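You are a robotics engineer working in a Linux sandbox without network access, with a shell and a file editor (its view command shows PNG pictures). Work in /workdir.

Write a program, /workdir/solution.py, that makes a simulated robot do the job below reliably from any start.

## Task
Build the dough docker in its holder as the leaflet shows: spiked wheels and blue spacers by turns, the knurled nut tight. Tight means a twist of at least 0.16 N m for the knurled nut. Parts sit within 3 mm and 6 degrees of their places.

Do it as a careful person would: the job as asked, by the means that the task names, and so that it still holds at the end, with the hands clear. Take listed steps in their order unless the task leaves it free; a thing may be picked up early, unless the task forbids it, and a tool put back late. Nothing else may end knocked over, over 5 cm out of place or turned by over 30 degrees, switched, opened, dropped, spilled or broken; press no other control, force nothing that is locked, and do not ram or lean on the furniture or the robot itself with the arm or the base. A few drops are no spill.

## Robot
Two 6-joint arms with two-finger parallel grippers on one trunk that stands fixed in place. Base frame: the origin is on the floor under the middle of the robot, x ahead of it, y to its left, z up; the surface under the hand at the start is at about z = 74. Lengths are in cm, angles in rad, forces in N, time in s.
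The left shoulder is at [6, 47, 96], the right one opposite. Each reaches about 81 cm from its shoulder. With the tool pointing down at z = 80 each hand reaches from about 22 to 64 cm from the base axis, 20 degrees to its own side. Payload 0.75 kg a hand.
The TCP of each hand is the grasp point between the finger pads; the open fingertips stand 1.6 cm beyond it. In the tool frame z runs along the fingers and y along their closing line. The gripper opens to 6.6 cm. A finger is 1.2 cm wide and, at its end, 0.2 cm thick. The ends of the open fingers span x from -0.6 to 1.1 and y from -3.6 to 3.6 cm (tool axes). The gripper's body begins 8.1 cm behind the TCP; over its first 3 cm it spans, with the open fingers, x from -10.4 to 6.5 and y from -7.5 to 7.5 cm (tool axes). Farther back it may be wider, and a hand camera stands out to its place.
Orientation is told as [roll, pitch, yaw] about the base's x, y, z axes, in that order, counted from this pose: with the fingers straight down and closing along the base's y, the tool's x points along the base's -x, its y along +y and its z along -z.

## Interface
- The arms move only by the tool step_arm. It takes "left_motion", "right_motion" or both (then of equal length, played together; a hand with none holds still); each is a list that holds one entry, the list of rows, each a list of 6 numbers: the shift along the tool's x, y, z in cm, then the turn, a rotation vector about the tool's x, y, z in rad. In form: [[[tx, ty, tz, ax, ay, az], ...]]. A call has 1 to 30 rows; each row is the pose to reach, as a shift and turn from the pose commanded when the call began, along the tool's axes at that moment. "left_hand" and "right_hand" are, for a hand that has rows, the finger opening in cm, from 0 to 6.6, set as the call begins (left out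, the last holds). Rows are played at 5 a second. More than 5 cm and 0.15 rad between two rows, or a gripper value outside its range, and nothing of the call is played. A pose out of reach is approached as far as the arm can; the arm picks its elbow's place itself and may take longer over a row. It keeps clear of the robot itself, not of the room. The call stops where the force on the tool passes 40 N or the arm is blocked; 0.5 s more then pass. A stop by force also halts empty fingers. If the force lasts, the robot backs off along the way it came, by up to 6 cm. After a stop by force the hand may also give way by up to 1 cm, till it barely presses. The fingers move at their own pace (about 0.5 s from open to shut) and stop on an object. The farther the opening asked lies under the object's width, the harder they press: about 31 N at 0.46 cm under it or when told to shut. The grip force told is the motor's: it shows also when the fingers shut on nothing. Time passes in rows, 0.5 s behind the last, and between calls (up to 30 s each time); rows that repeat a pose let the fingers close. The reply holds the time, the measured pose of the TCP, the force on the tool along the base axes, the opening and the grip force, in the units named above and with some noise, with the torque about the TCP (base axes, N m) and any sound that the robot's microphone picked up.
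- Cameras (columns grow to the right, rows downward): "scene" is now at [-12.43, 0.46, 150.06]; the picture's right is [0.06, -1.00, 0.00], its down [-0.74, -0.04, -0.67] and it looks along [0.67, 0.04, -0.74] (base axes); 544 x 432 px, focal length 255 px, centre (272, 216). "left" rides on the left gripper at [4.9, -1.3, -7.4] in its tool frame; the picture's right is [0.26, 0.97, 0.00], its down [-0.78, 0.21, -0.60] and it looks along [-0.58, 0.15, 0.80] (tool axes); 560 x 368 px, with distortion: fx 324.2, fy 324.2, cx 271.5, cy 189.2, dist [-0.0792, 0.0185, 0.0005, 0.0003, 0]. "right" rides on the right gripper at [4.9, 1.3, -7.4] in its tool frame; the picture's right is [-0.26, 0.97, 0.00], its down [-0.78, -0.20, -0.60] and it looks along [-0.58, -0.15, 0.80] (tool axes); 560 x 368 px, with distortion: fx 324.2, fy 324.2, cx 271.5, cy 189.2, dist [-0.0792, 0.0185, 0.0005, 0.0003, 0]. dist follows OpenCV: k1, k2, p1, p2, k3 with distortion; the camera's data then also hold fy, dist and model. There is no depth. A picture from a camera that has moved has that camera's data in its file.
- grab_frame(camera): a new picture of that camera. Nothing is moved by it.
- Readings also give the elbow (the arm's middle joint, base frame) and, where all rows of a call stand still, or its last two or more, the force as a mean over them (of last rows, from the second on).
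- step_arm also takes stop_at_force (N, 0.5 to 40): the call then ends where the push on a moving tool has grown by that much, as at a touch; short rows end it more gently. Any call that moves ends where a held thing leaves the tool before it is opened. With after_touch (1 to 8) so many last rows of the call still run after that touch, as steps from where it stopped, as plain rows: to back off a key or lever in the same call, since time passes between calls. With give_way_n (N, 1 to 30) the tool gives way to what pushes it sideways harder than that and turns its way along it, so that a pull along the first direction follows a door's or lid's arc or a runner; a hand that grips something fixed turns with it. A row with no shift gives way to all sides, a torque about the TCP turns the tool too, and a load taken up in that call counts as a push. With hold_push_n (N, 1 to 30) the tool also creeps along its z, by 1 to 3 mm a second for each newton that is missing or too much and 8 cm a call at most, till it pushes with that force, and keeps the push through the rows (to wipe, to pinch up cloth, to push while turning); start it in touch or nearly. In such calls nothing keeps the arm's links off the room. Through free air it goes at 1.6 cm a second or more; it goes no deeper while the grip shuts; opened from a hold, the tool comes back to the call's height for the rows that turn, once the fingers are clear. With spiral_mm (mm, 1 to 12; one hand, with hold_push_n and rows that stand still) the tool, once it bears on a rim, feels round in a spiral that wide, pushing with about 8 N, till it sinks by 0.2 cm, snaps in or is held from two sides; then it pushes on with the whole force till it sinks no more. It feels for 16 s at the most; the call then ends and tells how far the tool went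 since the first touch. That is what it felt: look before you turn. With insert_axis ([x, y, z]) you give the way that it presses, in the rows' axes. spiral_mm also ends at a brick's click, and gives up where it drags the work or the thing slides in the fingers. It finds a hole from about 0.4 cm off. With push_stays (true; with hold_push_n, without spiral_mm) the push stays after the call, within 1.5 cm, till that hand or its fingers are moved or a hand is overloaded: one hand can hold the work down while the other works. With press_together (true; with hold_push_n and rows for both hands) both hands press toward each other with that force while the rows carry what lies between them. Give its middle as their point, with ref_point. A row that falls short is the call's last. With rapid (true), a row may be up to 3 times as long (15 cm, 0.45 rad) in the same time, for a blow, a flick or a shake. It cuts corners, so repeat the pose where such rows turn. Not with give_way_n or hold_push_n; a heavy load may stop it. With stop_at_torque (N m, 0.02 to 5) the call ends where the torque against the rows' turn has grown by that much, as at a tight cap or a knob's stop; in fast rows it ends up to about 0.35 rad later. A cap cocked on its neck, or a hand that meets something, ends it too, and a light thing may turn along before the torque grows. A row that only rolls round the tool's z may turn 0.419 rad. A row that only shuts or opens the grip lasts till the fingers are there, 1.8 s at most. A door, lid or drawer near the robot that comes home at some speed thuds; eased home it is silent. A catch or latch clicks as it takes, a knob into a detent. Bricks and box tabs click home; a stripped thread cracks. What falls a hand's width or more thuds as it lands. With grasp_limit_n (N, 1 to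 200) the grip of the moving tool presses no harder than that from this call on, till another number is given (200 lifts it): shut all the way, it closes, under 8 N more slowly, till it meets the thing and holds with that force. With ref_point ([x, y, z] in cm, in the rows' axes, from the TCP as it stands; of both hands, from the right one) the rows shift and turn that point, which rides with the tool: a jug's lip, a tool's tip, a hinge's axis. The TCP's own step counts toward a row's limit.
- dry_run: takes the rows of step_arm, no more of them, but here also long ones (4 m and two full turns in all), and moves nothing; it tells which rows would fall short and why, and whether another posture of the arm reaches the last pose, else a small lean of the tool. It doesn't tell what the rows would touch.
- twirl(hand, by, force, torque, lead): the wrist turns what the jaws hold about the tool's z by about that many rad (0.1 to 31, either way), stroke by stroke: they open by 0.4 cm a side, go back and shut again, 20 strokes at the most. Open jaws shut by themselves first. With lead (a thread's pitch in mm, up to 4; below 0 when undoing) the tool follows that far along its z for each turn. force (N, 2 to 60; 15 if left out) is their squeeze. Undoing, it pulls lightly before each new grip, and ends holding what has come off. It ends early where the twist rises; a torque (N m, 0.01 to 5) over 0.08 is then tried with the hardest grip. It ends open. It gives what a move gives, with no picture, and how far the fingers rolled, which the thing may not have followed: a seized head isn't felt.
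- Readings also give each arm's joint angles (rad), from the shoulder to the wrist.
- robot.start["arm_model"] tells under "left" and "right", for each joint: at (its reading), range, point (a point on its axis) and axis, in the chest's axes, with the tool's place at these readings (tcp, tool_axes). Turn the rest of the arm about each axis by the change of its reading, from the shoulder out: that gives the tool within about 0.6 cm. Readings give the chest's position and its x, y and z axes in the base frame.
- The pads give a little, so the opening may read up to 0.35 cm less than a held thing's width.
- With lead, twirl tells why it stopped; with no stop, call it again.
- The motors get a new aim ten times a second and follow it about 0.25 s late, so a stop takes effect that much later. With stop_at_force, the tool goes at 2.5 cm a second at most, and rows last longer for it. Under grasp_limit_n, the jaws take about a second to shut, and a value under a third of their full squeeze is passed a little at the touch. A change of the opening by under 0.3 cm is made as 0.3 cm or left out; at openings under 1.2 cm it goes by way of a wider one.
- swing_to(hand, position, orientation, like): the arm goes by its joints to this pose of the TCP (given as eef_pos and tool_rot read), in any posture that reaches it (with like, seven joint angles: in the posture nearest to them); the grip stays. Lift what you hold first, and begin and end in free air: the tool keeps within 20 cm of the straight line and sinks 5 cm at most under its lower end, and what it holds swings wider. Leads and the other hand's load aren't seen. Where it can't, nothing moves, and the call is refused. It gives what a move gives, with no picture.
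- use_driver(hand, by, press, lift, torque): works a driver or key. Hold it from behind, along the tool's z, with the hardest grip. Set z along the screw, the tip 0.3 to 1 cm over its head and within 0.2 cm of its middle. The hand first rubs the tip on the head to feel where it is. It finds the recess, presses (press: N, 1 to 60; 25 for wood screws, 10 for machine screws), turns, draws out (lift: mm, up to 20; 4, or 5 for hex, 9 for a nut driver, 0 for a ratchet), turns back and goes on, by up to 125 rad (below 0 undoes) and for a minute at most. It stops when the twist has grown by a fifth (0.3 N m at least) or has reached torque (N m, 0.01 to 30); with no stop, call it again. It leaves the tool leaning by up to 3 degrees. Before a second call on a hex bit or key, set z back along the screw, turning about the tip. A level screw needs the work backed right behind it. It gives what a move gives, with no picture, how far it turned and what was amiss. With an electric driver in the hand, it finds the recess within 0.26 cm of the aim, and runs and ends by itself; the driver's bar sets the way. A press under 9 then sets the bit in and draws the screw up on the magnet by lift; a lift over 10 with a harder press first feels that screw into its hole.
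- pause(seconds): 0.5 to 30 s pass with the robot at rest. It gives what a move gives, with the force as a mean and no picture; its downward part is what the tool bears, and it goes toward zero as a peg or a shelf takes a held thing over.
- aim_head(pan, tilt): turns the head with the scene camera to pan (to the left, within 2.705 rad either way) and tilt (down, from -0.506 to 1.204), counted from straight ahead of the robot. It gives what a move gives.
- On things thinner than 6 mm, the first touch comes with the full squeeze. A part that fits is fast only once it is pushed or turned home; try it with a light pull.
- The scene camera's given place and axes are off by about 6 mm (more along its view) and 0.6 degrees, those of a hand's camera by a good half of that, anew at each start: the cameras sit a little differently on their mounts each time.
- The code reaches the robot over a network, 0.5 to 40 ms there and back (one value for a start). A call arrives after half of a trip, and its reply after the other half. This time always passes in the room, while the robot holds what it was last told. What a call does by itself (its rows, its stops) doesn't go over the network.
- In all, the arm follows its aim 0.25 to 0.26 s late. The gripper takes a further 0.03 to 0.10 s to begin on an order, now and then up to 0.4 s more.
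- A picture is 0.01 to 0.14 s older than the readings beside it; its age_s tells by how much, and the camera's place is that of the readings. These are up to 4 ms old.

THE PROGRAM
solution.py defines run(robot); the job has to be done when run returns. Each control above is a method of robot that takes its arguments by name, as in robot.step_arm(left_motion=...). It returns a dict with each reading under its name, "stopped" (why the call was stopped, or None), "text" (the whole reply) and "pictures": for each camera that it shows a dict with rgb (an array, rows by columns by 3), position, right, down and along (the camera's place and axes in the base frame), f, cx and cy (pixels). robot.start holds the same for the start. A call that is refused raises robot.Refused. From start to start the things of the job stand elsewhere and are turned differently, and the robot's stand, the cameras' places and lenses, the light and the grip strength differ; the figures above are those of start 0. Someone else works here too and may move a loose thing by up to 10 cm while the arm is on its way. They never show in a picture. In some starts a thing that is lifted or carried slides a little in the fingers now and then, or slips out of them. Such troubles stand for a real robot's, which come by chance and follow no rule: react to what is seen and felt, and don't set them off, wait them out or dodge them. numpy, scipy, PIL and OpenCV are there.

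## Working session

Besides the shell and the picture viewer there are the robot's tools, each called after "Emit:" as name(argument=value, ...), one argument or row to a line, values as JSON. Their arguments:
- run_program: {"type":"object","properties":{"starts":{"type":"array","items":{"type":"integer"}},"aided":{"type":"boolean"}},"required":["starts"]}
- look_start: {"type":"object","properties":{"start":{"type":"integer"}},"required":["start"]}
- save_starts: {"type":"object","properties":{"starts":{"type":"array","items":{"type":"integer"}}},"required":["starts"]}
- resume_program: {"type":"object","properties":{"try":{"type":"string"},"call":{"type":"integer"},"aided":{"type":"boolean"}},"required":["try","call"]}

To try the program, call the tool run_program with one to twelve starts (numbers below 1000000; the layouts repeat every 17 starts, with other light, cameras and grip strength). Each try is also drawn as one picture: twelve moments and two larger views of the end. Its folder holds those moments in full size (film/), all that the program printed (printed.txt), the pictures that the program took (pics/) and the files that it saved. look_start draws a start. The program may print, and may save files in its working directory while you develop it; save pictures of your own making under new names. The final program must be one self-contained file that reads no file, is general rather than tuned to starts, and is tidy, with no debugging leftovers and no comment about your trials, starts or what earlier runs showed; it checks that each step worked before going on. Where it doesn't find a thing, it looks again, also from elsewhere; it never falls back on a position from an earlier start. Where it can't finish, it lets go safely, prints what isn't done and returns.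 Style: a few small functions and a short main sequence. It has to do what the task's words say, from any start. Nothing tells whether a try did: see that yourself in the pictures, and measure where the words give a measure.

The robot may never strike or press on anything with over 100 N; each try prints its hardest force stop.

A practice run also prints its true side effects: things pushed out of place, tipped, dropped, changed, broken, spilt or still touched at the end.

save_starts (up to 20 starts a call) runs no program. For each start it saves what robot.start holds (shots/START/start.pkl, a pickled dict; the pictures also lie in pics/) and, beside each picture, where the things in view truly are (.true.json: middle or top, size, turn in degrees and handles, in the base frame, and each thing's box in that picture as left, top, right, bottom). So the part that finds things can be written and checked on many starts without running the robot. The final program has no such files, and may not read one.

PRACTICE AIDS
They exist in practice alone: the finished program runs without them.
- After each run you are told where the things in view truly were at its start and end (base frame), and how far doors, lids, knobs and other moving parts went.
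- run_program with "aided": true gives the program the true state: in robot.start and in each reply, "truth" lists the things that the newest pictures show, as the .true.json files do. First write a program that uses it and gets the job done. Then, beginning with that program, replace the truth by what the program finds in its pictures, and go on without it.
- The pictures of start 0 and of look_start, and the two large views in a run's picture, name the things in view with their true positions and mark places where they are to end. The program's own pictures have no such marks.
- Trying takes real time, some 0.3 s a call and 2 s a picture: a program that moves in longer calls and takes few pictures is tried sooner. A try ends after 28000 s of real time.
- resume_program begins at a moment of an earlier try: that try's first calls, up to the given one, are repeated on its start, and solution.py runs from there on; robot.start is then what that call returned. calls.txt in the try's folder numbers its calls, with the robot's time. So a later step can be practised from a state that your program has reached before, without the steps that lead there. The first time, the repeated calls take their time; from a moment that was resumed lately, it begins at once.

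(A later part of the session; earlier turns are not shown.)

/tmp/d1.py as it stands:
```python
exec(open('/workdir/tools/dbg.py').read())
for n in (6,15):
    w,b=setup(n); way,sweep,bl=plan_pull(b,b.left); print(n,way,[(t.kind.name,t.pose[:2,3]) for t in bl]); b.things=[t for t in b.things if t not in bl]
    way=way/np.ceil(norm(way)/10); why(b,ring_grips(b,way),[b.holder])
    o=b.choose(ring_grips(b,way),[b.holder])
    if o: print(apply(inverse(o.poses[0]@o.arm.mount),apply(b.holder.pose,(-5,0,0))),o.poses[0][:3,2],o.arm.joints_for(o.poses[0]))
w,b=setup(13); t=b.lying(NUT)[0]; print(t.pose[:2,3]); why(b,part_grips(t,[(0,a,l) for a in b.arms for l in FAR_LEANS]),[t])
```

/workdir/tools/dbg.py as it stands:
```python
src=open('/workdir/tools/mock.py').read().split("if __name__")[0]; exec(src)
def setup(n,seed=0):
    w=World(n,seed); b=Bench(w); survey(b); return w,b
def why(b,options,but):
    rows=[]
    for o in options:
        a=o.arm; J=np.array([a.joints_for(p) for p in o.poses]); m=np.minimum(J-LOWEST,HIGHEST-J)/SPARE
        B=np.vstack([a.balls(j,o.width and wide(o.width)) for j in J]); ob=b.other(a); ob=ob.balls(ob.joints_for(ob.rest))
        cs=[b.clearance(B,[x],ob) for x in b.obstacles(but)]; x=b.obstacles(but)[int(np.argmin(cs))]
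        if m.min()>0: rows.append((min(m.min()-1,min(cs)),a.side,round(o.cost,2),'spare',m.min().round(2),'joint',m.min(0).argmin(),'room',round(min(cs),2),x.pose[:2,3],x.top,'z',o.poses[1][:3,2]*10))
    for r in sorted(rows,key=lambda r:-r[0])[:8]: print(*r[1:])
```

```bash
cd /workdir && cat src/k_frame.py src/l_thread.py src/m_nut.py src/n_main.py; cat dev/f4.py; cat dev/all.py dev/f1.py
```

```text
# ---------------------------------------------------------------- the frame

HANDLE_WIDTH, AXLE_WIDTH = 2.6, 1.0


def handle_grips(thing, arm):
    """Ways to take the lying frame by the near end of its handle."""
    frame = thing.pose @ thing.kind.lying
    point = np.r_[apply(frame, (9.9, 0, HANDLE_Z))[:2], thing.pose[2, 3]]
    grips = [(abs(lean) + flip, table_grip(point, heading(frame) + flip * np.pi, lean))
             for lean in (-0.7, -0.5, -0.25, 0, 0.25, 0.5) for flip in (0, 1)]
    return [Option(cost, arm, [grip @ shift(z=-9), grip], HANDLE_WIDTH) for cost, grip in grips]


def hold_out(bench, giver, grips):
    """Turns the frame upright where the other hand can take it by one of the grips."""
    taker, options = bench.other(giver), []
    for point in block((34, 41), (-9, 0, 9), (TABLE + 24, TABLE + 29)):
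        for yaw in YAWS:
            for tilt in (0, -0.4, 0.4):
                frame = upright(point, yaw) @ turn(x=tilt)
                pose = frame @ inverse(giver.held.pose)
                if giver.reaches(pose) and any(
                        all(taker.reaches(stop, 1.5) for stop in [frame @ grip] + beside(taker, frame @ grip, point))
                        for grip in grips):
                    options.append(Option(abs(tilt), giver, [pose, pose @ HOVER @ HOVER]))
    option = bench.choose(options)
    if option is None:
        raise Unfinished("no place to hand the frame over")
    bench.travel(giver, option.poses[0])


def top_grips(bench, arm):
    """The grips on the axle's top by which an arm can set the frame in the holder."""
    return [grip for grip in TOP_GRIPS
            if bench.choose([Option(0, arm, [bench.seat @ grip, lifted(bench.seat @ grip, 4.5)], AXLE_WIDTH)])]


def take_top(bench, arm, frame, but):
    """Takes the upright frame by the top of its axle."""
    option = bench.choose([Option(0, arm, beside(arm, frame @ grip, frame[:3, 3]) + [frame @ grip], AXLE_WIDTH)
                           for grip in top_grips(bench, arm)], but)
    if option is None:
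        raise Unfinished("no way to take the frame by its axle")
    tip, _ = sight_tip(bench, arm, option.poses, frame[:3, 3], (2.2, 2.2, 1.2))
    error = shift(*tip - frame[:3, 3])
    arm.slide(error @ option.poses[2] @ HOVER)
    take(arm, error @ option.poses[2], AXLE_WIDTH)
    arm.held = Thing(FRAME, inverse(arm.pose) @ error @ frame)


def hand_over(bench, giver):
    taker = bench.other(giver)
    hold_out(bench, giver, top_grips(bench, taker))
    take_top(bench, taker, giver.pose @ giver.held.pose, [giver.held])
    withdraw(giver, OPEN)
    giver.slide(giver.pose @ HOVER)


def sight_frame(bench, arm):
    """The poses of the frame in the hand and of its seat, from one picture by that hand."""
    view, pinch = arm.look(), arm.pose @ arm.held.pose @ PINCH
    frame = best_of(view.fit(FRAME_FROM_ABOVE, pinch @ turn(x=tilt) @ turn(z=yaw), [0.08, 0.25, 0.3, 0.05, 0.012, 0.1],
                             (12, 8, 5, 3, 2))
                    for tilt in np.linspace(-0.24, 0.24, 7) for yaw in np.linspace(-0.3, 0.3, 5))
    view.hide(FRAME.solids, frame.pose @ inverse(PINCH), 2)
    view.hide(finger_solids(arm.opening), arm.pose)
    holder = view.seek(HOLDER.solids, bench.holder.pose, [0.5, 0.5, 0.15, 0.01, 0.01, 0.02], 0.8)
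    if frame.support < 0.55 or holder.support < 0.6:
        raise Unfinished("the frame is not to be seen over the holder")
    socket = apply(holder.pose @ SOCKET, (0, 0, RING_TOP))
    return (inverse(arm.pose) @ frame.pose @ inverse(PINCH),
            upright(socket, heading(holder.pose)) @ shift(z=-RING_TOP) @ inverse(SOCKET) @ SEAT)


def misfit(frame, seat):
    """How far the frame's foot is beside and over its place, and by how much the frame is turned."""
    step = step_between(seat @ shift(z=FOOT), frame @ shift(z=FOOT))
    return norm(step[:2]), step[2], norm(step[3:])


def insert(bench, arm):
    """Steers the frame's foot over the socket and lowers it, till the camera shows it inside."""
    def at(height):
        return lifted(seat, height) @ inverse(arm.held.pose)

    seat = bench.seat
    bench.travel(arm, at(4.5))
    for _ in range(40):
        frame, seat = sight_frame(bench, arm, arm.pose @ arm.held.pose)
        arm.held.pose = inverse(arm.pose) @ frame
        aside, high, turned = misfit(frame, seat)
        if aside < 0.3 and high < 0.8:
            return
        if aside > 0.5 or turned > 0.04:
            arm.slide(at(3.5), free=high > 1.8)
        elif aside > 0.1 or not 1.6 < high < 2.4:
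            arm.slide(at(2), free=high > 1.8)
        elif arm.sink(at(0.7)) < 0.45:
            arm.sink(at(0.1))
    arm.slide(at(4.5))
    raise Unfinished("the frame's foot did not go into the socket")


def set_frame(bench):
    holding = next((arm for arm in bench.arms if arm.held), None)
    if holding:
        giver = holding if holding.opening > 1.5 * AXLE_WIDTH else bench.other(holding)
    elif bench.lying(FRAME):
        giver = bench.free_arms(bench.lying(FRAME)[0].pose[:3, 3])[0]
    else:
        raise Unfinished("the frame is not to be seen")
    taker = bench.other(giver)
    bring_holder(bench, taker)
    if not holding:
        pick(bench, next(iter(bench.lying(FRAME)), None), lambda thing: handle_grips(thing, giver))
    if giver.held:
        hand_over(bench, giver)
    insert(bench, taker)
    withdraw(taker, AXLE_WIDTH)
    aside, high, _ = misfit(*sight_frame(bench, taker, bench.seat))
    if aside > 0.3 or high > 0.8:
        raise Unfinished("the frame does not sit in the holder")
    bench.built.append(FRAME)


# ---------------------------------------------------------------- wheels and spacers

def over_axle(bench, arm, held):
    """The best way to hold a part level at the axle: two poses beside the tip, then on it and down the axle."""
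    tip = bench.seat[:3, 3]
    poses = [upright(tip, yaw) @ inverse(held) for yaw in YAWS]
    return bench.choose([Option(0, arm, beside(arm, pose, tip) + [pose, lifted(pose, -5)]) for pose in poses], [bench.holder])


def fetch(bench, kind):
    """Has a hand hold a part of this kind such that it can put it on the axle; gives that arm."""
    def grips(thing):
        return part_grips(thing, ways)

    for arm in bench.arms:
        if arm.held:
            return arm
    ways = [(onward.cost + 2 * abs(lean - (0 if kind is NUT else 0.4)), arm, lean) for arm in bench.arms for lean in LEANS
            if (onward := over_axle(bench, arm, inverse(table_grip(np.zeros(3), 0, lean))))]
    if not ways:
        raise Unfinished("no arm reaches the axle")
    if not easiest(bench, bench.lying(kind), grips):
        move_part(bench, bench.lying(kind), min(ways, key=lambda way: way[0])[1])
    return pick(bench, easiest(bench, bench.lying(kind), grips), grips)


def bring_over(bench, arm):
    """Brings the held part just over the tip; gives the poses beside it, and the one that sets the part on it."""
    option = over_axle(bench, arm, arm.held.pose)
    if option is None:
        raise Unfinished(f"no way to hold the {arm.held.kind.name} over the axle")
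    tip, view = sight_tip(bench, arm, option.poses, bench.seat[:3, 3], (1.3, 1.3, 0.8))
    fit = view.seek(arm.held.kind.solids, arm.pose @ arm.held.pose, [0.3] * 3 + [0.03, 0.03, 0.1], 0.4, (16, 10, 6, 3, 2))
    if fit.support < 0.55:
        raise Unfinished(f"the {arm.held.kind.name} is not to be seen in the hand")
    arm.held.pose = inverse(arm.pose) @ fit.pose
    goal = shift(*tip - (option.poses[2] @ arm.held.pose)[:3, 3]) @ option.poses[2]
    for height in (1.7, 1.1, 0.6):
        arm.slide(lifted(goal, height), pitch=2.5)
    return option.poses[:2], goal


def tops_stack(bench, view, kind, height):
    """Whether a view shows blue on top of the stack for a spacer, and none for a wheel."""
    pixels = view.project(apply(bench.seat, ring(0.8, height)))
    blue = np.mean(sample(view.colour, pixels[None])[0, :, 2] > 0.4)
    return (blue > 0.25) == (kind is SPACER)


def thread_part(bench):
    """Guides the next part down the axle, lets it drop the rest of the way, and sees that it lies on top."""
    kind = ORDER[len(bench.built)]
    top = COLLAR + sum(part.thickness for part in bench.built)
    arm = fetch(bench, kind)
    looks, goal = bring_over(bench, arm)
    for depth in (1, 2.5, min(5, -top - 0.5)):
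        if arm.sink(lifted(goal, -depth)) > 0.6:
            arm.slide(lifted(goal, 3))
            raise Unfinished(f"the {kind.name} did not slide onto the axle")
    arm.let_go(wide(2 * kind.radius))
    arm.slide(lifted(goal, 2.5))
    arm.slide(looks[1], OPEN, pitch=3)
    if not tops_stack(bench, bench.look(arm), kind, top + kind.thickness) and search(bench):
        raise Unfinished(f"the {kind.name} is not on the axle")
    bench.built.append(kind)


# ---------------------------------------------------------------- the nut

NUT_WIDTH, STROKE = 2 * NUT.radius, 2.85
NUT_GRIP = shift(z=2.1)  # the TCP over the nut's foot, with the fingertips clear of the top wheel
TIGHT = 0.19  # N m over the twist of the freely running nut


def seat_nut(bench):
    """Feels the nut onto the tip, where it stays without the hand."""
    arm = fetch(bench, NUT)
    _, goal = bring_over(bench, arm)
    arm.play([arm.aim] * 3, hold_push_n=8, spiral_mm=4, insert_axis=(-arm.aim[2, :3]).tolist())
    if not 0.25 < goal[2, 3] - arm.pose[2, 3] < 1.1:
        arm.slide(lifted(goal, 3))
        raise Unfinished("the nut did not go onto the tip")
    arm.let_go(wide(NUT_WIDTH))
    arm.slide(lifted(arm.pose, 4))
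    bench.built.append(NUT)


def sight_nut(bench, arm, guess, reach):
    fit = bench.look(arm).seek(NUT.solids, shift(*guess), [0.4] * 3 + [0.01, 0.01, 0.1], reach, (16, 10, 6, 3, 2))
    if fit.support < 0.55:
        arm.slide(lifted(arm.pose, 4))
        raise Unfinished("the nut is not to be seen on the axle")
    return fit.pose[:3, 3]


def grip_nut(bench, arm, nut, roll):
    """Turns the open hand to roll, finds the nut between the fingers and grips it; gives its place."""
    arm.roll(roll, wide(NUT_WIDTH))
    nut = sight_nut(bench, arm, nut, 0.5)
    arm.settle(straight_down(arm, nut + NUT_GRIP[:3, 3], roll), 0.2, 3)
    shut_on(arm, NUT_WIDTH, grasp_limit_n=25)
    return nut


def twist_home(arm, running):
    """Twists the gripped nut slowly till the readings show it tight, or it has turned too far for that."""
    twists = []
    for _ in range(24):
        arm.play([arm.aim @ turn(z=0.025)] * 2)
        twists.append(arm.twist - running)
        if sum(twist > TIGHT for twist in twists) >= 3:
            return True
    return False


def tighten(bench):
    """Screws the nut down stroke by stroke till it is stopped, then twists it tight."""
    nut = bench.seat[:3, 3] + (0, 0, -0.5)
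    option = bench.choose([Option(0, arm, [arm.eased(straight_down(arm, nut + (0, 0, height), roll), nut)
                                           for height in (5, 2) for roll in np.linspace(-2.5, 2.5, 9)], NUT_WIDTH)
                           for arm in bench.arms], [bench.holder])
    if option is None:
        raise Unfinished("no arm can turn the nut")
    arm, runs = option.arm, []
    bench.travel(arm, option.poses[0], wide(NUT_WIDTH))
    nut = sight_nut(bench, arm, nut, 1.0)
    arm.slide(straight_down(arm, nut + NUT_GRIP[:3, 3], -2.5))
    for stroke in range(14):
        nut = grip_nut(bench, arm, nut, -STROKE)
        if arm.roll(STROKE, stop_at_torque=0.15, **({"hold_push_n": 4} if stroke == 0 else {})):
            runs.append(arm.twist)
        else:
            arm.grip(wide(NUT_WIDTH))
            nut = grip_nut(bench, arm, nut, -1)
            if twist_home(arm, np.median(runs or 0.06)):
                withdraw(arm, NUT_WIDTH)
                return
        arm.grip(wide(NUT_WIDTH))
    withdraw(arm, NUT_WIDTH)
    raise Unfinished("the nut did not get tight")


# ---------------------------------------------------------------- the job

def recover(bench, setbacks):
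    """Looks over the bench again; after every second setback a held part is laid down, to be gripped anew."""
    bench.whim = bench.chance.normal(0, 0.3 * (setbacks - 1), 6)
    if bench.holder:
        bench.note(locate_holder(bench))
        calibrate(bench, bench.free_arms(bench.holder.pose[:3, 3])[0], 1)
        for arm in bench.arms:
            if arm.held and arm.opening > 1.5 * AXLE_WIDTH and setbacks % 2 == 0:
                put_down(bench, arm, arm)
        search(bench)


def attempt(bench, step):
    for setbacks in range(7):
        try:
            if setbacks:
                recover(bench, setbacks)
            step(bench)
            bench.whim = np.zeros(6)
            return
        except (Unfinished, bench.robot.Refused) as trouble:
            print("Setback:", trouble)
    raise Unfinished


def clear_hands(bench):
    for arm in bench.arms:
        with suppress(Unfinished, bench.robot.Refused):
            if arm.held:
                put_down(bench, arm, arm)
        with suppress(Unfinished, bench.robot.Refused):
            bench.park(arm)


STEPS = [("find the things", survey), ("set the frame in the holder", set_frame),
         *[(f"put on {kind.name} {number // 2 + 1}", thread_part) for number, kind in enumerate(STACK)],
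         ("put on the nut", seat_nut), ("tighten the nut", tighten)]


def run(robot):
    bench = Bench(robot)
    for number, (_, step) in enumerate(STEPS):
        try:
            attempt(bench, step)
        except Unfinished:
            print("Not done:", "; ".join(name for name, _ in STEPS[number:]))
            break
    else:
        print("The dough docker is built and its nut is tight.")
    clear_hands(bench)
def slanted(along, high, tilt, aside=0):
    return shift(along, aside, FOOT + high) @ turn(y=-tilt) @ shift(z=-FOOT)
def experiment(b):
    arm=b.left; seat=b.seat; held=arm.held.pose
    def at(*a): return seat@slanted(*a)@inverse(held)
    def where(): return step_between(seat@shift(z=FOOT),arm.pose@held@shift(z=FOOT))*(1,1,1,57.3,57.3,57.3)
    def move(*goals,free=False,pitch=0.7):
        P=[arm.pose]+list(goals)
        return arm.follow([arm.joints_for(p) for u,v in zip(P,P[1:]) for p in line(u,v,pitch)],free=free)
    b.travel(arm,at(3,5,0))
    res=[]
    for tilt in (-0.06,0.12):
      for dx,dy in ((0,0),(0,.2),(0,-.2),(.25,0),(-.25,0),(0,.35),(0,-.35)):
        side=np.sign(tilt)
        if not all(arm.reaches(at(a,h,tilt),.3) for a,h in ((3,5),(-.6,.5),(.4,2.4))): say('no reach',tilt); break
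        for k in range(3):
            held,seat=sight_frame(b,arm)
            w=where()
            if norm(w[:3]-(3,0,5))<.8 and norm(w[3:])<3: break
            arm.slide(at(3,5,0))
        arm.slide(at(dx+.4*side,3.6,tilt,dy)); arm.slide(at(dx+.4*side,2.9,tilt,dy)); arm.slide(at(dx+.4*side,2.3,tilt,dy)); w0=where()
        move(at(dx+.4*side,1.0,tilt,dy)); w1=where(); f1=force(arm)
        move(at(dx-.6*side,.7,tilt,dy),pitch=.25); w2=where(); f2=force(arm)
        move(at(dx,.1,0,dy),pitch=.25); w3=where(); f3=force(arm)
        arm.look()
        say('TRY',tilt,dx,dy,'IN' if tr('frame')[0][2]<84 else 'out',tr('frame'),'\n    ',w0[:3],w1[:3],f1,w2[:3],f2,w3,f3)
        res.append((tilt,dx,dy,tr('frame')[0][2]))
        move(at(0,3.5,0),at(3,5,0),free=True,pitch=1.5)
    say(res)
def experiment(b): steps(b)
def experiment(b): DEV['limit']=3; steps(b,last=1)
```

```bash
cd /workdir && cat tools/mock.py; cat tools/lib.py; cat tools/p.sh; cat tools/see2.py; ls runs | tail -20; ls tools
```

```text
import sys,traceback
exec(open('/workdir/tools/lib.py').read())
np.set_printoptions(precision=1,suppress=True)
LEAF={0:(76.3,11),1:(57.3,8),2:(54.7,4),3:(66.5,-7),4:(73.7,8),5:(54.2,-7),6:(72.2,-10),7:(61.7,0),8:(50,-1),9:(68.2,3),10:(58,-12),11:(66,5),12:(64.7,0),13:(51.5,11),14:(58.2,-5),15:(66.5,-12),16:(68,-10)}
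EXTRA={2:[(SPACER,(28.5,18)),(SPACER,(26.4,10.2)),(SPACER,(24.6,-.4)),(SPACER,(23.5,4.6)),(NUT,(18.8,-4.6))],8:[(SPACER,p) for p in ((34.1,-14),(30.1,-8.5),(31.6,-1.2),(25.3,-10.6))]+[(NUT,(21.6,-30.7))],5:[(SPACER,(21.2,7.3))],6:[(SPACER,(47.8,-1.7))],13:[(NUT,(18.6,-7))]}
class World:
    class Refused(Exception): pass
    def __init__(s,n,seed=0):
        s.start=start(n); s.rng=rng=np.random.default_rng(seed*100+n); s.things=[]; s.t=0; s.calls=0; s.pics=0; s.on=[]; s.turned=0; s.notes=[]
        s.leaf=Obstacle(shift(LEAF[n][0]+10,LEAF[n][1]),(10,21),0,100)
        for t in things(n):
            c=np.r_[t['centre'][:2],TABLE]; y=np.radians(t['yaw']); k=t['name'].split()[-1]
            if k=='holder': s.holder=Thing(HOLDER,upright(c,y))
            elif k=='frame': s.things.append(Thing(LYING_FRAMES[int(rng.integers(2)) if seed else 0],upright(c,y)))
            elif k!='leaflet': s.things.append(Thing(dict(wheel=WHEEL,spacer=SPACER,nut=NUT)[k],upright(c,y)))
        for k,p in EXTRA.get(n,[]):
            t=Thing(k,upright((*p,TABLE)))
            if not overlaps(t,s.things): s.things.append(t)
        def okay(t): 
            rest=[o for o in s.things+[s.holder] if o is not t]; P=apply(t.pose,np.vstack([q.corners for q in t.kind.solids]))
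            return not overlaps(t,rest,1.5) and not any(overlaps(o,[t],1.5) for o in rest) and P[:,0].min()>18.5 and gap(s.leaf,P).min()>1 and abs(P[:,1]).max()<52
        for kind,cnt in ((SPACER,4),(NUT,1)):
            while sum(t.kind is kind for t in s.things)<cnt:
                t=Thing(kind,upright((s.holder.pose[0,3]-rng.uniform(10,22),s.holder.pose[1,3]+rng.uniform(-18,12),TABLE)))
                if okay(t): s.things.append(t)
        if seed:
            for t in [s.holder]+list(rng.choice(s.things,2)):
                old=t.pose
                for _ in range(200):
                    t.pose=shift(*rng.uniform(-7,7,2))@old@turn(z=rng.normal(0,.15))
                    if okay(t): break
                else: t.pose=old
        s.state={k:v for k,v in s.start.items() if k!='pictures'}; s.cmd={}; s.at={}; s.held={'left':None,'right':None}
        s.arm={a:Arm(s,a,np.zeros(12)) for a in ('left','right')}
        for a in s.arm: s.cmd[a]=s.arm[a].aim; s.at[a]=s.cmd[a]; s.state[a+'_torque']=[0,0,0]
    def reply(s,**k):
        for a,p in s.at.items():
            s.state[a+'_eef_pos']=p[:3,3]; s.state[a+'_tool_rot']=Rotation.from_matrix((p@turn(y=np.pi))[:3,:3]).as_euler('xyz')
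        s.calls+=1; return dict(s.state,**dict(dict(stopped=None,text=''),**k))
    def aim_head(s,**k): return s.reply()
    def hand(s,a,o):
        p=s.at[a]; pad=apply(p,(.3,0,.8)); h=s.held[a]
        if o>0:
            s.state[a+'_opening']=o; s.held[a]=None
            if h and h[0] is not s.holder and not s.held['left' if a=='right' else 'right']:
                t=h[0]; seat=s.holder.pose@SEAT
                if norm(t.pose[:2,3]-seat[:2,3])<.5:
                    if t not in s.on: s.on.append(t)
                    if t in s.things: s.things.remove(t)
                elif t.kind.radius: assert t.pose[2,3]<TABLE+.5,'dropped'; s.notes.append('moved '+t.kind.name)
                else:
                    s.notes.append('frame put down'); t.kind=max(LYING_FRAMES,key=lambda K:(t.pose@inverse(K.lying))[2,2]); t.pose=t.pose@inverse(t.kind.lying)
        elif not h:
            s.state[a+'_opening']=0
            for t in s.things+[s.holder]+[x for x in s.on if x.kind is NUT]:
                if t.kind is HOLDER: c=[(apply(t.pose@SOCKET,(0,0,1.8)),3.6)]
                elif t.kind.radius: c=[(apply(t.pose,(0,0,.7)),2*t.kind.radius)]
                else:
                    F=t.pose if t.kind is FRAME else t.pose@t.kind.lying; c=[(apply(F,(9.9,0,HANDLE_Z)),2.6),(apply(F,(0,0,-2.5)),1.)]
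                for q,w in c:
                    if norm(q-pad)<1.1:
                        if t.kind.lying is not None: t.pose=t.pose@t.kind.lying; t.kind=FRAME
                        s.held[a]=(t,inverse(p)@t.pose); s.state[a+'_opening']=w-.12
    def step_arm(s,**k):
        a='left' if 'left_motion' in k else 'right'; rows=k[a+'_motion'][0]; base=s.cmd[a]; arm=s.arm[a]; assert 1<=len(rows)<=30
        if a+'_hand' in k: assert 0<=k[a+'_hand']<=6.6; s.hand(a,k[a+'_hand'])
        s.t+=len(rows)/5+.5; out={}
        if 'spiral_mm' in k:
            t=s.held[a][0]; rows=[step_between(base,lifted(base,(s.holder.pose@SEAT)[2,3]-.55-t.pose[2,3]))]; out=dict(stopped='measured one'); base=s.cmd[a]=s.at[a]
        for r in rows:
            p=base@moved(r); d=step_between(s.cmd[a],p); roll=norm(d[:5])<1e-6
            if norm(d[:3])>5 or norm(d[3:])>(.419 if roll else .15): raise s.Refused(f'row too long {d}')
            if not arm.reaches(p,-.02): s.notes.append('REACH '+caller()); s.cmd[a]=s.at[a]; return s.reply(text='out of reach')
            h=s.held[a]; s.cmd[a]=p; q=arm.backward(p); fr=arm.friction(q)*('spiral_mm' not in k); arm.joints=np.clip(arm.joints,q-fr,q+fr); p=s.at[a]=arm.forward(arm.joints); arm.opening=s.state[a+'_opening']
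            if h and h[0] is s.holder:
                way=(p@h[1]@SOCKET-s.holder.pose@SOCKET)[:3,3]*(1,1,0); way=way*max(0,1-2/(norm(way)+1e-9)); s.holder.pose=trail(s.holder.pose,way,20)[-1].pose
                s.pulled=getattr(s,'pulled',0)+norm(way)
                for t in s.things:
                    if overlaps(t,[s.holder],-.1): s.notes.append('PUSHED '+t.kind.name)
            elif h and h[0] in s.on:
                s.turned+=d[5]; s.state[a+'_torque']=[0,0,.3 if s.turned>38 else .05]
                if s.turned>38 and 'stop_at_torque' in k: s.cmd[a]=p; return s.reply(stopped='torque; measured one')
            elif h: h[0].pose=p@h[1]
            B=arm.balls(arm.joints); held=[x[0] for x in s.held.values() if x]; pad=apply(p,(0,0,1))
            O=[('leaf',s.leaf),('slab',ROBOT_BASE),('table',Obstacle(np.eye(4),(200,200),0,TABLE-.3))]+[('holder',o) for o in footprint(s.holder)[2*int(norm(pad-apply(s.holder.pose@SOCKET,(0,0,2)))<5):]]+[(t.kind.name,o) for t in s.things if t not in held and norm(t.pose[:3,3]-pad)>(3 if t.kind.radius else 10) for o in footprint(t)]
            if s.on: O+=[('axle',Obstacle(s.holder.pose@SOCKET,(0,0),.4,91.2))]*int(norm(pad-(s.holder.pose@SEAT)[:3,3])>6)
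            for name,o in O:
                b_=gap(o,B[:,:3])+(.25*(B[:,2]-TABLE) if name=='leaf' else 0); u=B[:,2]-o.top; g=(np.hypot(np.maximum(b_,0),np.maximum(u,0))+np.minimum(np.maximum(b_,u),0)-B[:,3]).min()
                if g<-.2: s.notes.append(f'HIT {name} {caller()}')
            oa=s.arm['left' if a=='right' else 'right']; C=oa.balls(oa.joints)
            if (norm(B[:,None,:3]-C[:,:3],axis=2)-C[:,3]-B[:,None,3]).min()<0: s.notes.append('HIT arm '+caller())
        return s.reply(**out)
def caller(): return '>'.join(f.name for f in traceback.extract_stack() if f.name not in ('<module>','caller','step_arm','play','follow','attempt','run','one','<listcomp>'))
class Oracle:
    def __init__(s,w,pose): s.w,s.pose=w,pose; w.pics+=1
    def hide(s,*a): pass
    def sees(s,p):
        q=apply(inverse(s.pose),p); return q[2]>0 and abs(q[0]/q[2])<.85 and abs(q[1]/q[2])<.57
    def seek(s,solids,guess,*a):
        c=[t for t in s.w.things+s.w.on+[s.w.holder] if t.kind.solids is solids]; t=min(c,key=lambda t:norm(t.pose[:3,3]-guess[:3,3]))
        p=t.pose
        if t.kind is FRAME and t in s.w.on: p=s.w.holder.pose@SEAT
        if t.kind is NUT and t in s.w.on: p=shift(*t.pose[:3,3])
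        return Fit(p,float(norm(p[:3,3]-guess[:3,3])<2 and s.sees(apply(p,(0,0,-12) if t.kind is FRAME else (-7.5,0,2) if t.kind is HOLDER else (0,0,0)))),None)
Arm.look=lambda s:Oracle(s.robot,s.camera(s.joints,s.errors))
Bench.learn_mount=lambda s,a:True
def head_view(b):
    for a in b.arms: b.park(a)
    return Oracle(b.robot,camera_pose(b.robot.start['pictures']['scene']))
def find_leaflet(b,v): b.room=np.clip(gap(b.robot.leaf,GRID),-50,50); b.bare[:]=(GRID[...,0]>20)&(abs(GRID[...,1])<56)
Bench.find_holder=lambda s,v,sp:Fit(s.robot.holder.pose,1.,None)
def lfh(s,a,v): s.holder=Thing(HOLDER,s.robot.holder.pose); return True
Bench.learn_from_holder=lfh
def note(s,v): s.things=[Thing(t.kind,t.pose) for t in s.robot.things if t.kind is not FRAME and not any(h and h[0] is t for h in s.robot.held.values())]
def note2(s,v): note(s,v); s.seen|=norm(GRID-v.pose[:2,3],axis=2)<25
Bench.note=note2
def find_tip(views,guess,reach):
    w=views[0].w; tip=(w.holder.pose@SEAT if w.on else [t for t in w.things if t.kind is FRAME][0].pose)[:3,3]; return tip,float(all(v.sees(tip) for v in views))
tops_stack=lambda *a:True
_U=Unfinished.__init__
def one(n,seed):
    w=World(n,seed); h0=w.holder.pose; t=time.time(); run(w)
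    print(f'== {n}/{seed} on {len(w.on)} t {w.t:.0f} calls {w.calls} pics {w.pics} cpu {time.time()-t:.0f} pulled {getattr(w,"pulled",0):.0f} socket {(h0@SOCKET)[:2,3]}->{(w.holder.pose@SOCKET)[:2,3]} yaw {np.degrees(heading(h0)):.0f}->{np.degrees(heading(w.holder.pose)):.0f}',dict(Counter(w.notes)),flush=True)
if __name__=='__main__':
    for a in sys.argv[1:]:
        n,_,seed=a.partition('/'); one(int(n),int(seed or 0))
import sys,json,glob,pickle,time; sys.path.insert(0,'/workdir/tools')
exec(''.join(open(f).read() for f in sorted(glob.glob('/workdir/src/[a-y]_*.py'))))
from vis0 import tile
np.set_printoptions(precision=3,suppress=True,linewidth=170)
def load(f):
    pic=json.load(open(f+'.json')); pic['rgb']=cv2.imread(f+'.png')[:,:,::-1].copy(); return View(pic,camera_pose(pic))
def show(v,solids,pose,sc=3,span=2,pad=15,im=None,crop=True):
    if im is None: im=cv2.resize(v.picture['rgb'][:,:,::-1],None,fx=sc,fy=sc,interpolation=cv2.INTER_CUBIC)
    f=v.edges(solids,pose,span)
    if not f: return im
    P,px,n,g=f; u=v.project(P)
    for a,b,k in zip(u,px,g):
        cv2.circle(im,tuple(map(int,np.round(((a+.5)*sc-.5)*16))),12,(0,0,255) if k and norm(a-b)<1.2 else (0,255,255),-1,cv2.LINE_AA,4)
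    if not crop: return im
    lo=np.maximum(u.min(0)-pad,0).astype(int)*sc; hi=(u.max(0)+pad).astype(int)*sc
    return im[lo[1]:hi[1],lo[0]:hi[0]]
class Fake:
    def __init__(s,start): s.start=start
def start(s): return pickle.load(open(f'/workdir/shots/{s}/start.pkl','rb'))
def things(s):
    th={}
    for f in glob.glob(f'/workdir/shots/{s}/pics/*.true.json'):
        for t in json.load(open(f))['things']: th[(t['name'],tuple(t['centre']))]=t
    return list(th.values())
import zlib,os
def log(run): return pickle.load(open(f'/workdir/runs/{run}/log.pkl','rb'))
def looks(run,only=None):
    out={}; L=[e for e in log(run) if e[0]=='look']
    for side in ('left','right'):
        E=[e for e in L if e[2]==side]; F=sorted(glob.glob(f'/workdir/runs/{run}/pics/*_{side}.png'),key=lambda f:int(f.split('/')[-1].split('_')[0]))
        for e,f in zip(E,F[len(F)-len(E):]):
            _,n,side,joints,opening,pose,tcp,pic,truth=e
            if only is not None and n not in only: continue
            v=View(dict(pic,rgb=cv2.imread(f)[:,:,::-1].copy()),pose); v.hide(finger_solids(opening),tcp)
            v.side,v.joints,v.tcp,v.truth,v.opening,v.n,v.file=side,joints,tcp,truth,opening,n,f; out[n]=v
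    return dict(sorted(out.items()))
def label(im,s): 
    im=np.ascontiguousarray(im); cv2.putText(im,str(s),(3,13),0,.45,(0,0,0),3); cv2.putText(im,str(s),(3,13),0,.45,(255,255,255),1); return im
def bundle(views,model,m,msig,poses,spread,spans=(10,6,4,3,2,2),extra=None):
    m0=np.array(m,float); m=m0.copy(); N=len(m); X=np.zeros((len(views),6))
    for span in spans:
        obs=[]
        S=model(m); dS=[model(m+1e-3*e) for e in np.eye(N)]
        C=np.vstack([s.corners for s in S]); dC=np.array([np.vstack([s.corners for s in d])-C for d in dS])/1e-3
        for v,p,x in zip(views,poses,X):
            T=p@moved(x); rows=[]
            for k,s in enumerate(S):
                if s.edge is None: continue
                only=[t if j==k else t._replace(edge=None) for j,t in enumerate(S)]
                f=v.edges(only,T,span)
                if not f: continue
                P,px,n,g=f; P=apply(inverse(T),P[g])
                if not len(P): continue
                # point on segment between two corners
                c=s.corners; off=sum(len(t.corners) for t in S[:k]); loc=apply(inverse(v.pose)@T,c); h=cv2.convexHull((loc[:,:2]/loc[:,2:]*324).astype(np.float32),returnPoints=False)[:,0]; h2=np.roll(h,-1)
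                d=c[h2]-c[h]; t=np.clip(((P[:,None]-c[h])*d).sum(2)/((d*d).sum(1)+1e-12),0,1); e=norm(c[h]+t[...,None]*d-P[:,None],axis=2).argmin(1); t=t[np.arange(len(P)),e][:,None]
                rows.append((P,dC[:,off+h[e]]*(1-t)+dC[:,off+h2[e]]*t,px[g],n[g]))
            obs.append((np.vstack([r[0] for r in rows]),np.concatenate([r[1] for r in rows],1),np.vstack([r[2] for r in rows]),np.vstack([r[3] for r in rows])))
        mm=m.copy()
        def res(z):
            r=[]
            for v,p,x,(P,dP,px,n) in zip(views,poses,z[N:].reshape(-1,6),obs):
                r.append(((v.project(apply(p@moved(x),P+np.tensordot(z[:N]-mm,dP,1)))-px)*n).sum(1))
            return np.concatenate(r)
        z=np.r_[m,X.ravel()]; pr=1/np.r_[msig,np.tile(spread,len(views))]**2; z0=np.r_[m0,X.ravel()*0]
        for it in range(4):
            r=res(z); J=np.array([res(z+1e-5*e)-r for e in np.eye(len(z))])/1e-5; W=J/(1+(r/(span/3))**2)**2
            Cv=inverse(W@J.T+np.diag(pr)); z=z-Cv@(W@r+pr*(z-z0))
        m=z[:N]; X=z[N:].reshape(-1,6); print(span,round(float(np.median(abs(res(z)))),2),m)
    print('sd',np.sqrt(np.diag(Cv))[:N]*.5)
    return m,[p@moved(x) for p,x in zip(poses,X)]
def checkpoint(run,n):
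    if 'restore' not in globals():
        h=open('/workdir/dev/harness.py').read(); exec(h.replace('View.fit=fit_logged','').replace('Arm.look=look_logged','').replace('def run(robot)','def run_(robot)').replace('precision=2','precision=3'),globals())
    return restore(None,open(f'/workdir/runs/{run}/cp_{n}.bin','rb').read())
#!/bin/bash
# p.sh run : the printed text without tracebacks
grep -v "^ *File\|^    [a-z~^]\|^ *~\|^Traceback\|^$\|^During" /workdir/runs/$1/printed.txt | cut -c1-${2:-200}
# see2.py run n1,n2,.. callers scale cols [x0 y0 x1 y1]
import sys
exec(open('/workdir/tools/lib.py').read())
run=sys.argv[1]; ns=[int(x) for x in sys.argv[2].split(',')]; who=sys.argv[3].split(',') if sys.argv[3] else None; sc=float(sys.argv[4]); cols=int(sys.argv[5]); box=[int(int(x)*sc) for x in sys.argv[6:10]]
L=log(run); V=looks(run,ns); ims=[]
for n,v in V.items():
    im=cv2.resize(v.picture['rgb'][:,:,::-1],None,fx=sc,fy=sc,interpolation=cv2.INTER_CUBIC); best={}
    for e in L:
        if e[0]=='fit' and e[1]==n and (who is None or e[9] in who):
            key=(e[9],len(e[5]),tuple(np.round(e[7][:2,3]/6)) if e[9]=='note' else 0)
            if key not in best or e[8]>=best[key][8]: best[key]=e
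    txt=[]
    for key,e in best.items():
        v.pose=e[3]; v.hidden=np.frombuffer(zlib.decompress(e[4]),np.uint8).reshape(v.hidden.shape)
        if key[0]!='note' or e[8]>.3: show(v,[Solid(*s) for s in e[5]],e[7],sc,im=im,crop=False)
        if key[0]!='note': txt.append(f'{key[0][:9]} {e[8]:.2f}')
    if box: im=im[box[1]:box[3],box[0]:box[2]]
    ims.append(label(im[::-1,::-1],f'{n} {v.side} '+' '.join(txt)))
cv2.imwrite('/workdir/v/a.png',tile(ims,cols))
024_start7
025_start7
026_start7
027_start7
028_start7
030_start10
030_start6
031_start10
032_start1
032_start10
032_start11
032_start2
033_start2
034_start2
035_start1
035_start11
035_start2
035_start7
036_start2
037_start4
base0.py
base1.py
build.py
calls.py
dbg.py
kin.py
lib.py
m.py
mock.py
moves.py
p.sh
see.py
see2.py
t1.py
t2.py
t3.py
t4.py
t5.py
t6.py
t7.py
t8.py
vis0.py
```

```bash
cd /workdir && cat dev/d1.py; tools/p.sh 037_start4 | tail -40; tools/p.sh 036_start2 | grep -A1 TRY | head -80
```

```text
def experiment(b):
    out=[]
    for arm,y in ((b.left,12),(b.right,-12)):
      b.park(b.other(arm)); b.travel(arm,tool((33,y,90),np.pi))
      for lean in (-0.3,0,0.2,0.45,0.65):
        row=[]
        for yaw in YAWS[::2]:
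            xs=np.arange(31,16.4,-.5)
            P=[table_grip(np.array([x,y,TABLE]),yaw,lean) for x in xs]
            if not arm.reaches(P[0],0): row.append('  - '); continue
            try: r=b.robot.robot.dry_run(**{arm.side+'_motion':[[step_between(arm.aim,p).tolist() for p in P]]})
            except b.robot.Refused as e: row.append(' ref'); continue
            out.append((arm.side,y,lean,yaw,xs,r['text']))
            if len(out)<4: print(r['text'][:1500])
    pickle.dump(out,open('dry.pkl','wb'))
left hand would fall short: row 1, 2, 3, 4, 5, 6, 7, 8, 9, 10, 11, 12, 13, 14, 15, 16, 17, 18, 19, 20, 21, 22, 23, 24, 25, 26, 27, 28, 29, 30 (row 1: joint 6 at its end (1 is at the shoulder); short b
left hand would fall short: row 22, 23, 24, 25, 26, 27, 28, 29, 30 (row 22: the arm would meet the robot's body; short by 0.8 cm and 0.0 rad; no clear posture reaches the last pose from here)
left hand would fall short: row 18, 19, 20, 21, 22, 23, 24, 25, 26, 27, 28, 29, 30 (row 18: the arm would meet the robot's body; short by 0.4 cm and 0.0 rad; no clear posture reaches the last pose fro
[4 10s] end; real 110 cpu 1
[62 126s] TRY -0.06 0 0 IN ([38.0, -0.4, 83.2], -90.0, 1) 
     [-0.36  0.16  2.44] [-0.12  0.11  1.39] [-0.4, -1.3, 6.9] [0.23 0.21 1.  ] [-2.6, 6.6, 4.0] [-0.06 -0.   -0.11 -0.09  0.18 -0.28] [3.1, -4.2, -1.8]
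--
[71 136s] TRY -0.06 0 0.2 IN ([38.0, -0.4, 83.2], -91.0, 2) 
     [-0.37  0.33  2.69] [-0.21  0.44  1.38] [0.8, -1.2, 6.2] [0.26 0.56 1.04] [-1.9, 5.3, 2.8] [-0.04  0.34 -0.12  0.06  0.32 -0.14] [3.7, -4.5, -3.1]
--
[80 147s] TRY -0.06 0 -0.2 IN ([38.0, -0.4, 83.4], -90.0, 0) 
     [-0.31 -0.16  2.46] [-0.34 -0.18  1.4 ] [0.7, 0.0, 2.8] [0.15 0.31 1.32] [-2.6, 3.7, 2.4] [-0.05  0.05  0.18  0.12  0.38 -0.18] [3.3, -4.3, -1.8]
--
[89 158s] TRY -0.06 0.25 0 IN ([38.0, -0.5, 83.2], -91.0, 2) 
     [-0.17  0.11  2.7 ] [0.   0.11 1.09] [0.3, 0.4, -0.5] [-0.04  0.37  0.96] [-3.5, 8.9, 3.7] [ 0.09  0.3  -0.03  0.03  0.17  0.77] [3.0, -3.6, -0.7]
--
[98 169s] TRY -0.06 -0.25 0 out ([37.9, -0.3, 84.5], -91.0, 2) 
     [-0.4   0.03  2.64] [-0.41  0.14  1.41] [0.0, -2.4, 6.5] [0.16 0.4  1.35] [-2.5, 4.5, 4.6] [ 0.19  0.45  1.39  0.94 -1.14  0.17] [1.4, -1.8, 8.4]
--
[109 182s] TRY -0.06 0 0.35 out ([38.1, -0.5, 84.6], -94.0, 2) 
     [-0.53  0.34  2.18] [-0.28  0.5   1.44] [0.4, -0.6, 5.9] [0.33 0.81 1.44] [-2.7, 4.8, 5.4] [ 0.32  1.11  1.41  1.05 -0.61  0.22] [2.7, -1.5, 8.0]
--
[120 195s] TRY -0.06 0 -0.35 IN ([37.9, -0.4, 83.2], -90.0, 0) 
     [-0.44 -0.27  2.68] [-0.11  0.01  1.4 ] [0.6, 0.5, 5.5] [0.28 0.38 1.3 ] [-2.0, 4.7, 5.0] [-0.12 -0.11 -0.11  0.03  0.38  0.22] [3.2, -3.9, -2.5]
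--
[129 206s] TRY 0.12 0 0 IN ([38.0, -0.3, 83.3], -91.0, 1) 
     [ 0.52 -0.04  2.83] [0.67 0.19 1.42] [-1.1, 1.2, 4.3] [0.2  0.24 1.31] [2.4, -3.8, 1.7] [-0.12  0.15 -0.06  0.01 -0.21  0.3 ] [-1.4, 3.0, -2.4]
--
[138 218s] TRY 0.12 0 0.2 IN ([38.0, -0.3, 83.3], -91.0, 1) 
     [0.47 0.13 2.4 ] [0.75 0.34 1.47] [-0.2, 1.5, 4.2] [0.21 0.35 1.27] [0.9, -4.0, 2.9] [-0.12  0.24 -0.06  0.13 -0.25  0.78] [-1.8, 3.0, -1.6]
--
[149 232s] TRY 0.12 0 -0.2 IN ([37.9, -0.3, 83.3], -90.0, 1) 
     [ 0.5  -0.1   2.53] [0.5  0.11 1.45] [-0.4, 0.1, 6.0] [-0.2  -0.01  1.12] [2.4, -4.0, -1.3] [-0.24 -0.13 -0.06 -0.07 -0.01  0.42] [-2.8, 2.5, -1.5]
--
[158 244s] TRY 0.12 0.25 0 out ([37.9, -0.9, 84.7], -92.0, 1) 
     [0.67 0.14 2.63] [0.98 0.13 1.53] [0.3, 0.1, 7.0] [0.58 0.14 1.47] [2.1, -3.9, 3.5] [ 0.81  0.52  1.48  0.85 -1.29  0.06] [-3.4, 3.3, 10.9]
--
[167 256s] TRY 0.12 -0.25 0 IN ([37.9, -0.2, 83.5], -90.0, 2) 
     [0.26 0.1  2.72] [0.29 0.15 1.48] [0.1, 0.4, 7.0] [-0.04  0.09  1.37] [2.1, -3.1, 3.7] [-0.29 -0.05  0.07 -0.27 -0.42  0.19] [-1.4, 3.5, -1.6]
--
[176 268s] TRY 0.12 0 0.35 out ([38.3, -0.7, 84.6], -91.0, 1) 
     [0.51 0.41 2.75] [0.57 0.5  1.45] [0.4, -0.1, 6.1] [0.28 0.39 1.44] [1.4, -3.7, 3.0] [ 0.51  0.74  1.4   0.64 -0.95 -0.1 ] [-2.9, 4.1, 11.0]
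--
[187 282s] TRY 0.12 0 -0.35 out ([38.0, -0.7, 84.6], -91.0, 3) 
     [ 0.27 -0.44  2.25] [ 0.49 -0.18  1.54] [-2.0, 1.8, 6.6] [ 0.26 -0.28  1.52] [1.4, -3.2, 2.9] [ 0.54  0.12  1.49  1.12 -1.15 -0.27] [-3.6, 3.6, 11.4]
```

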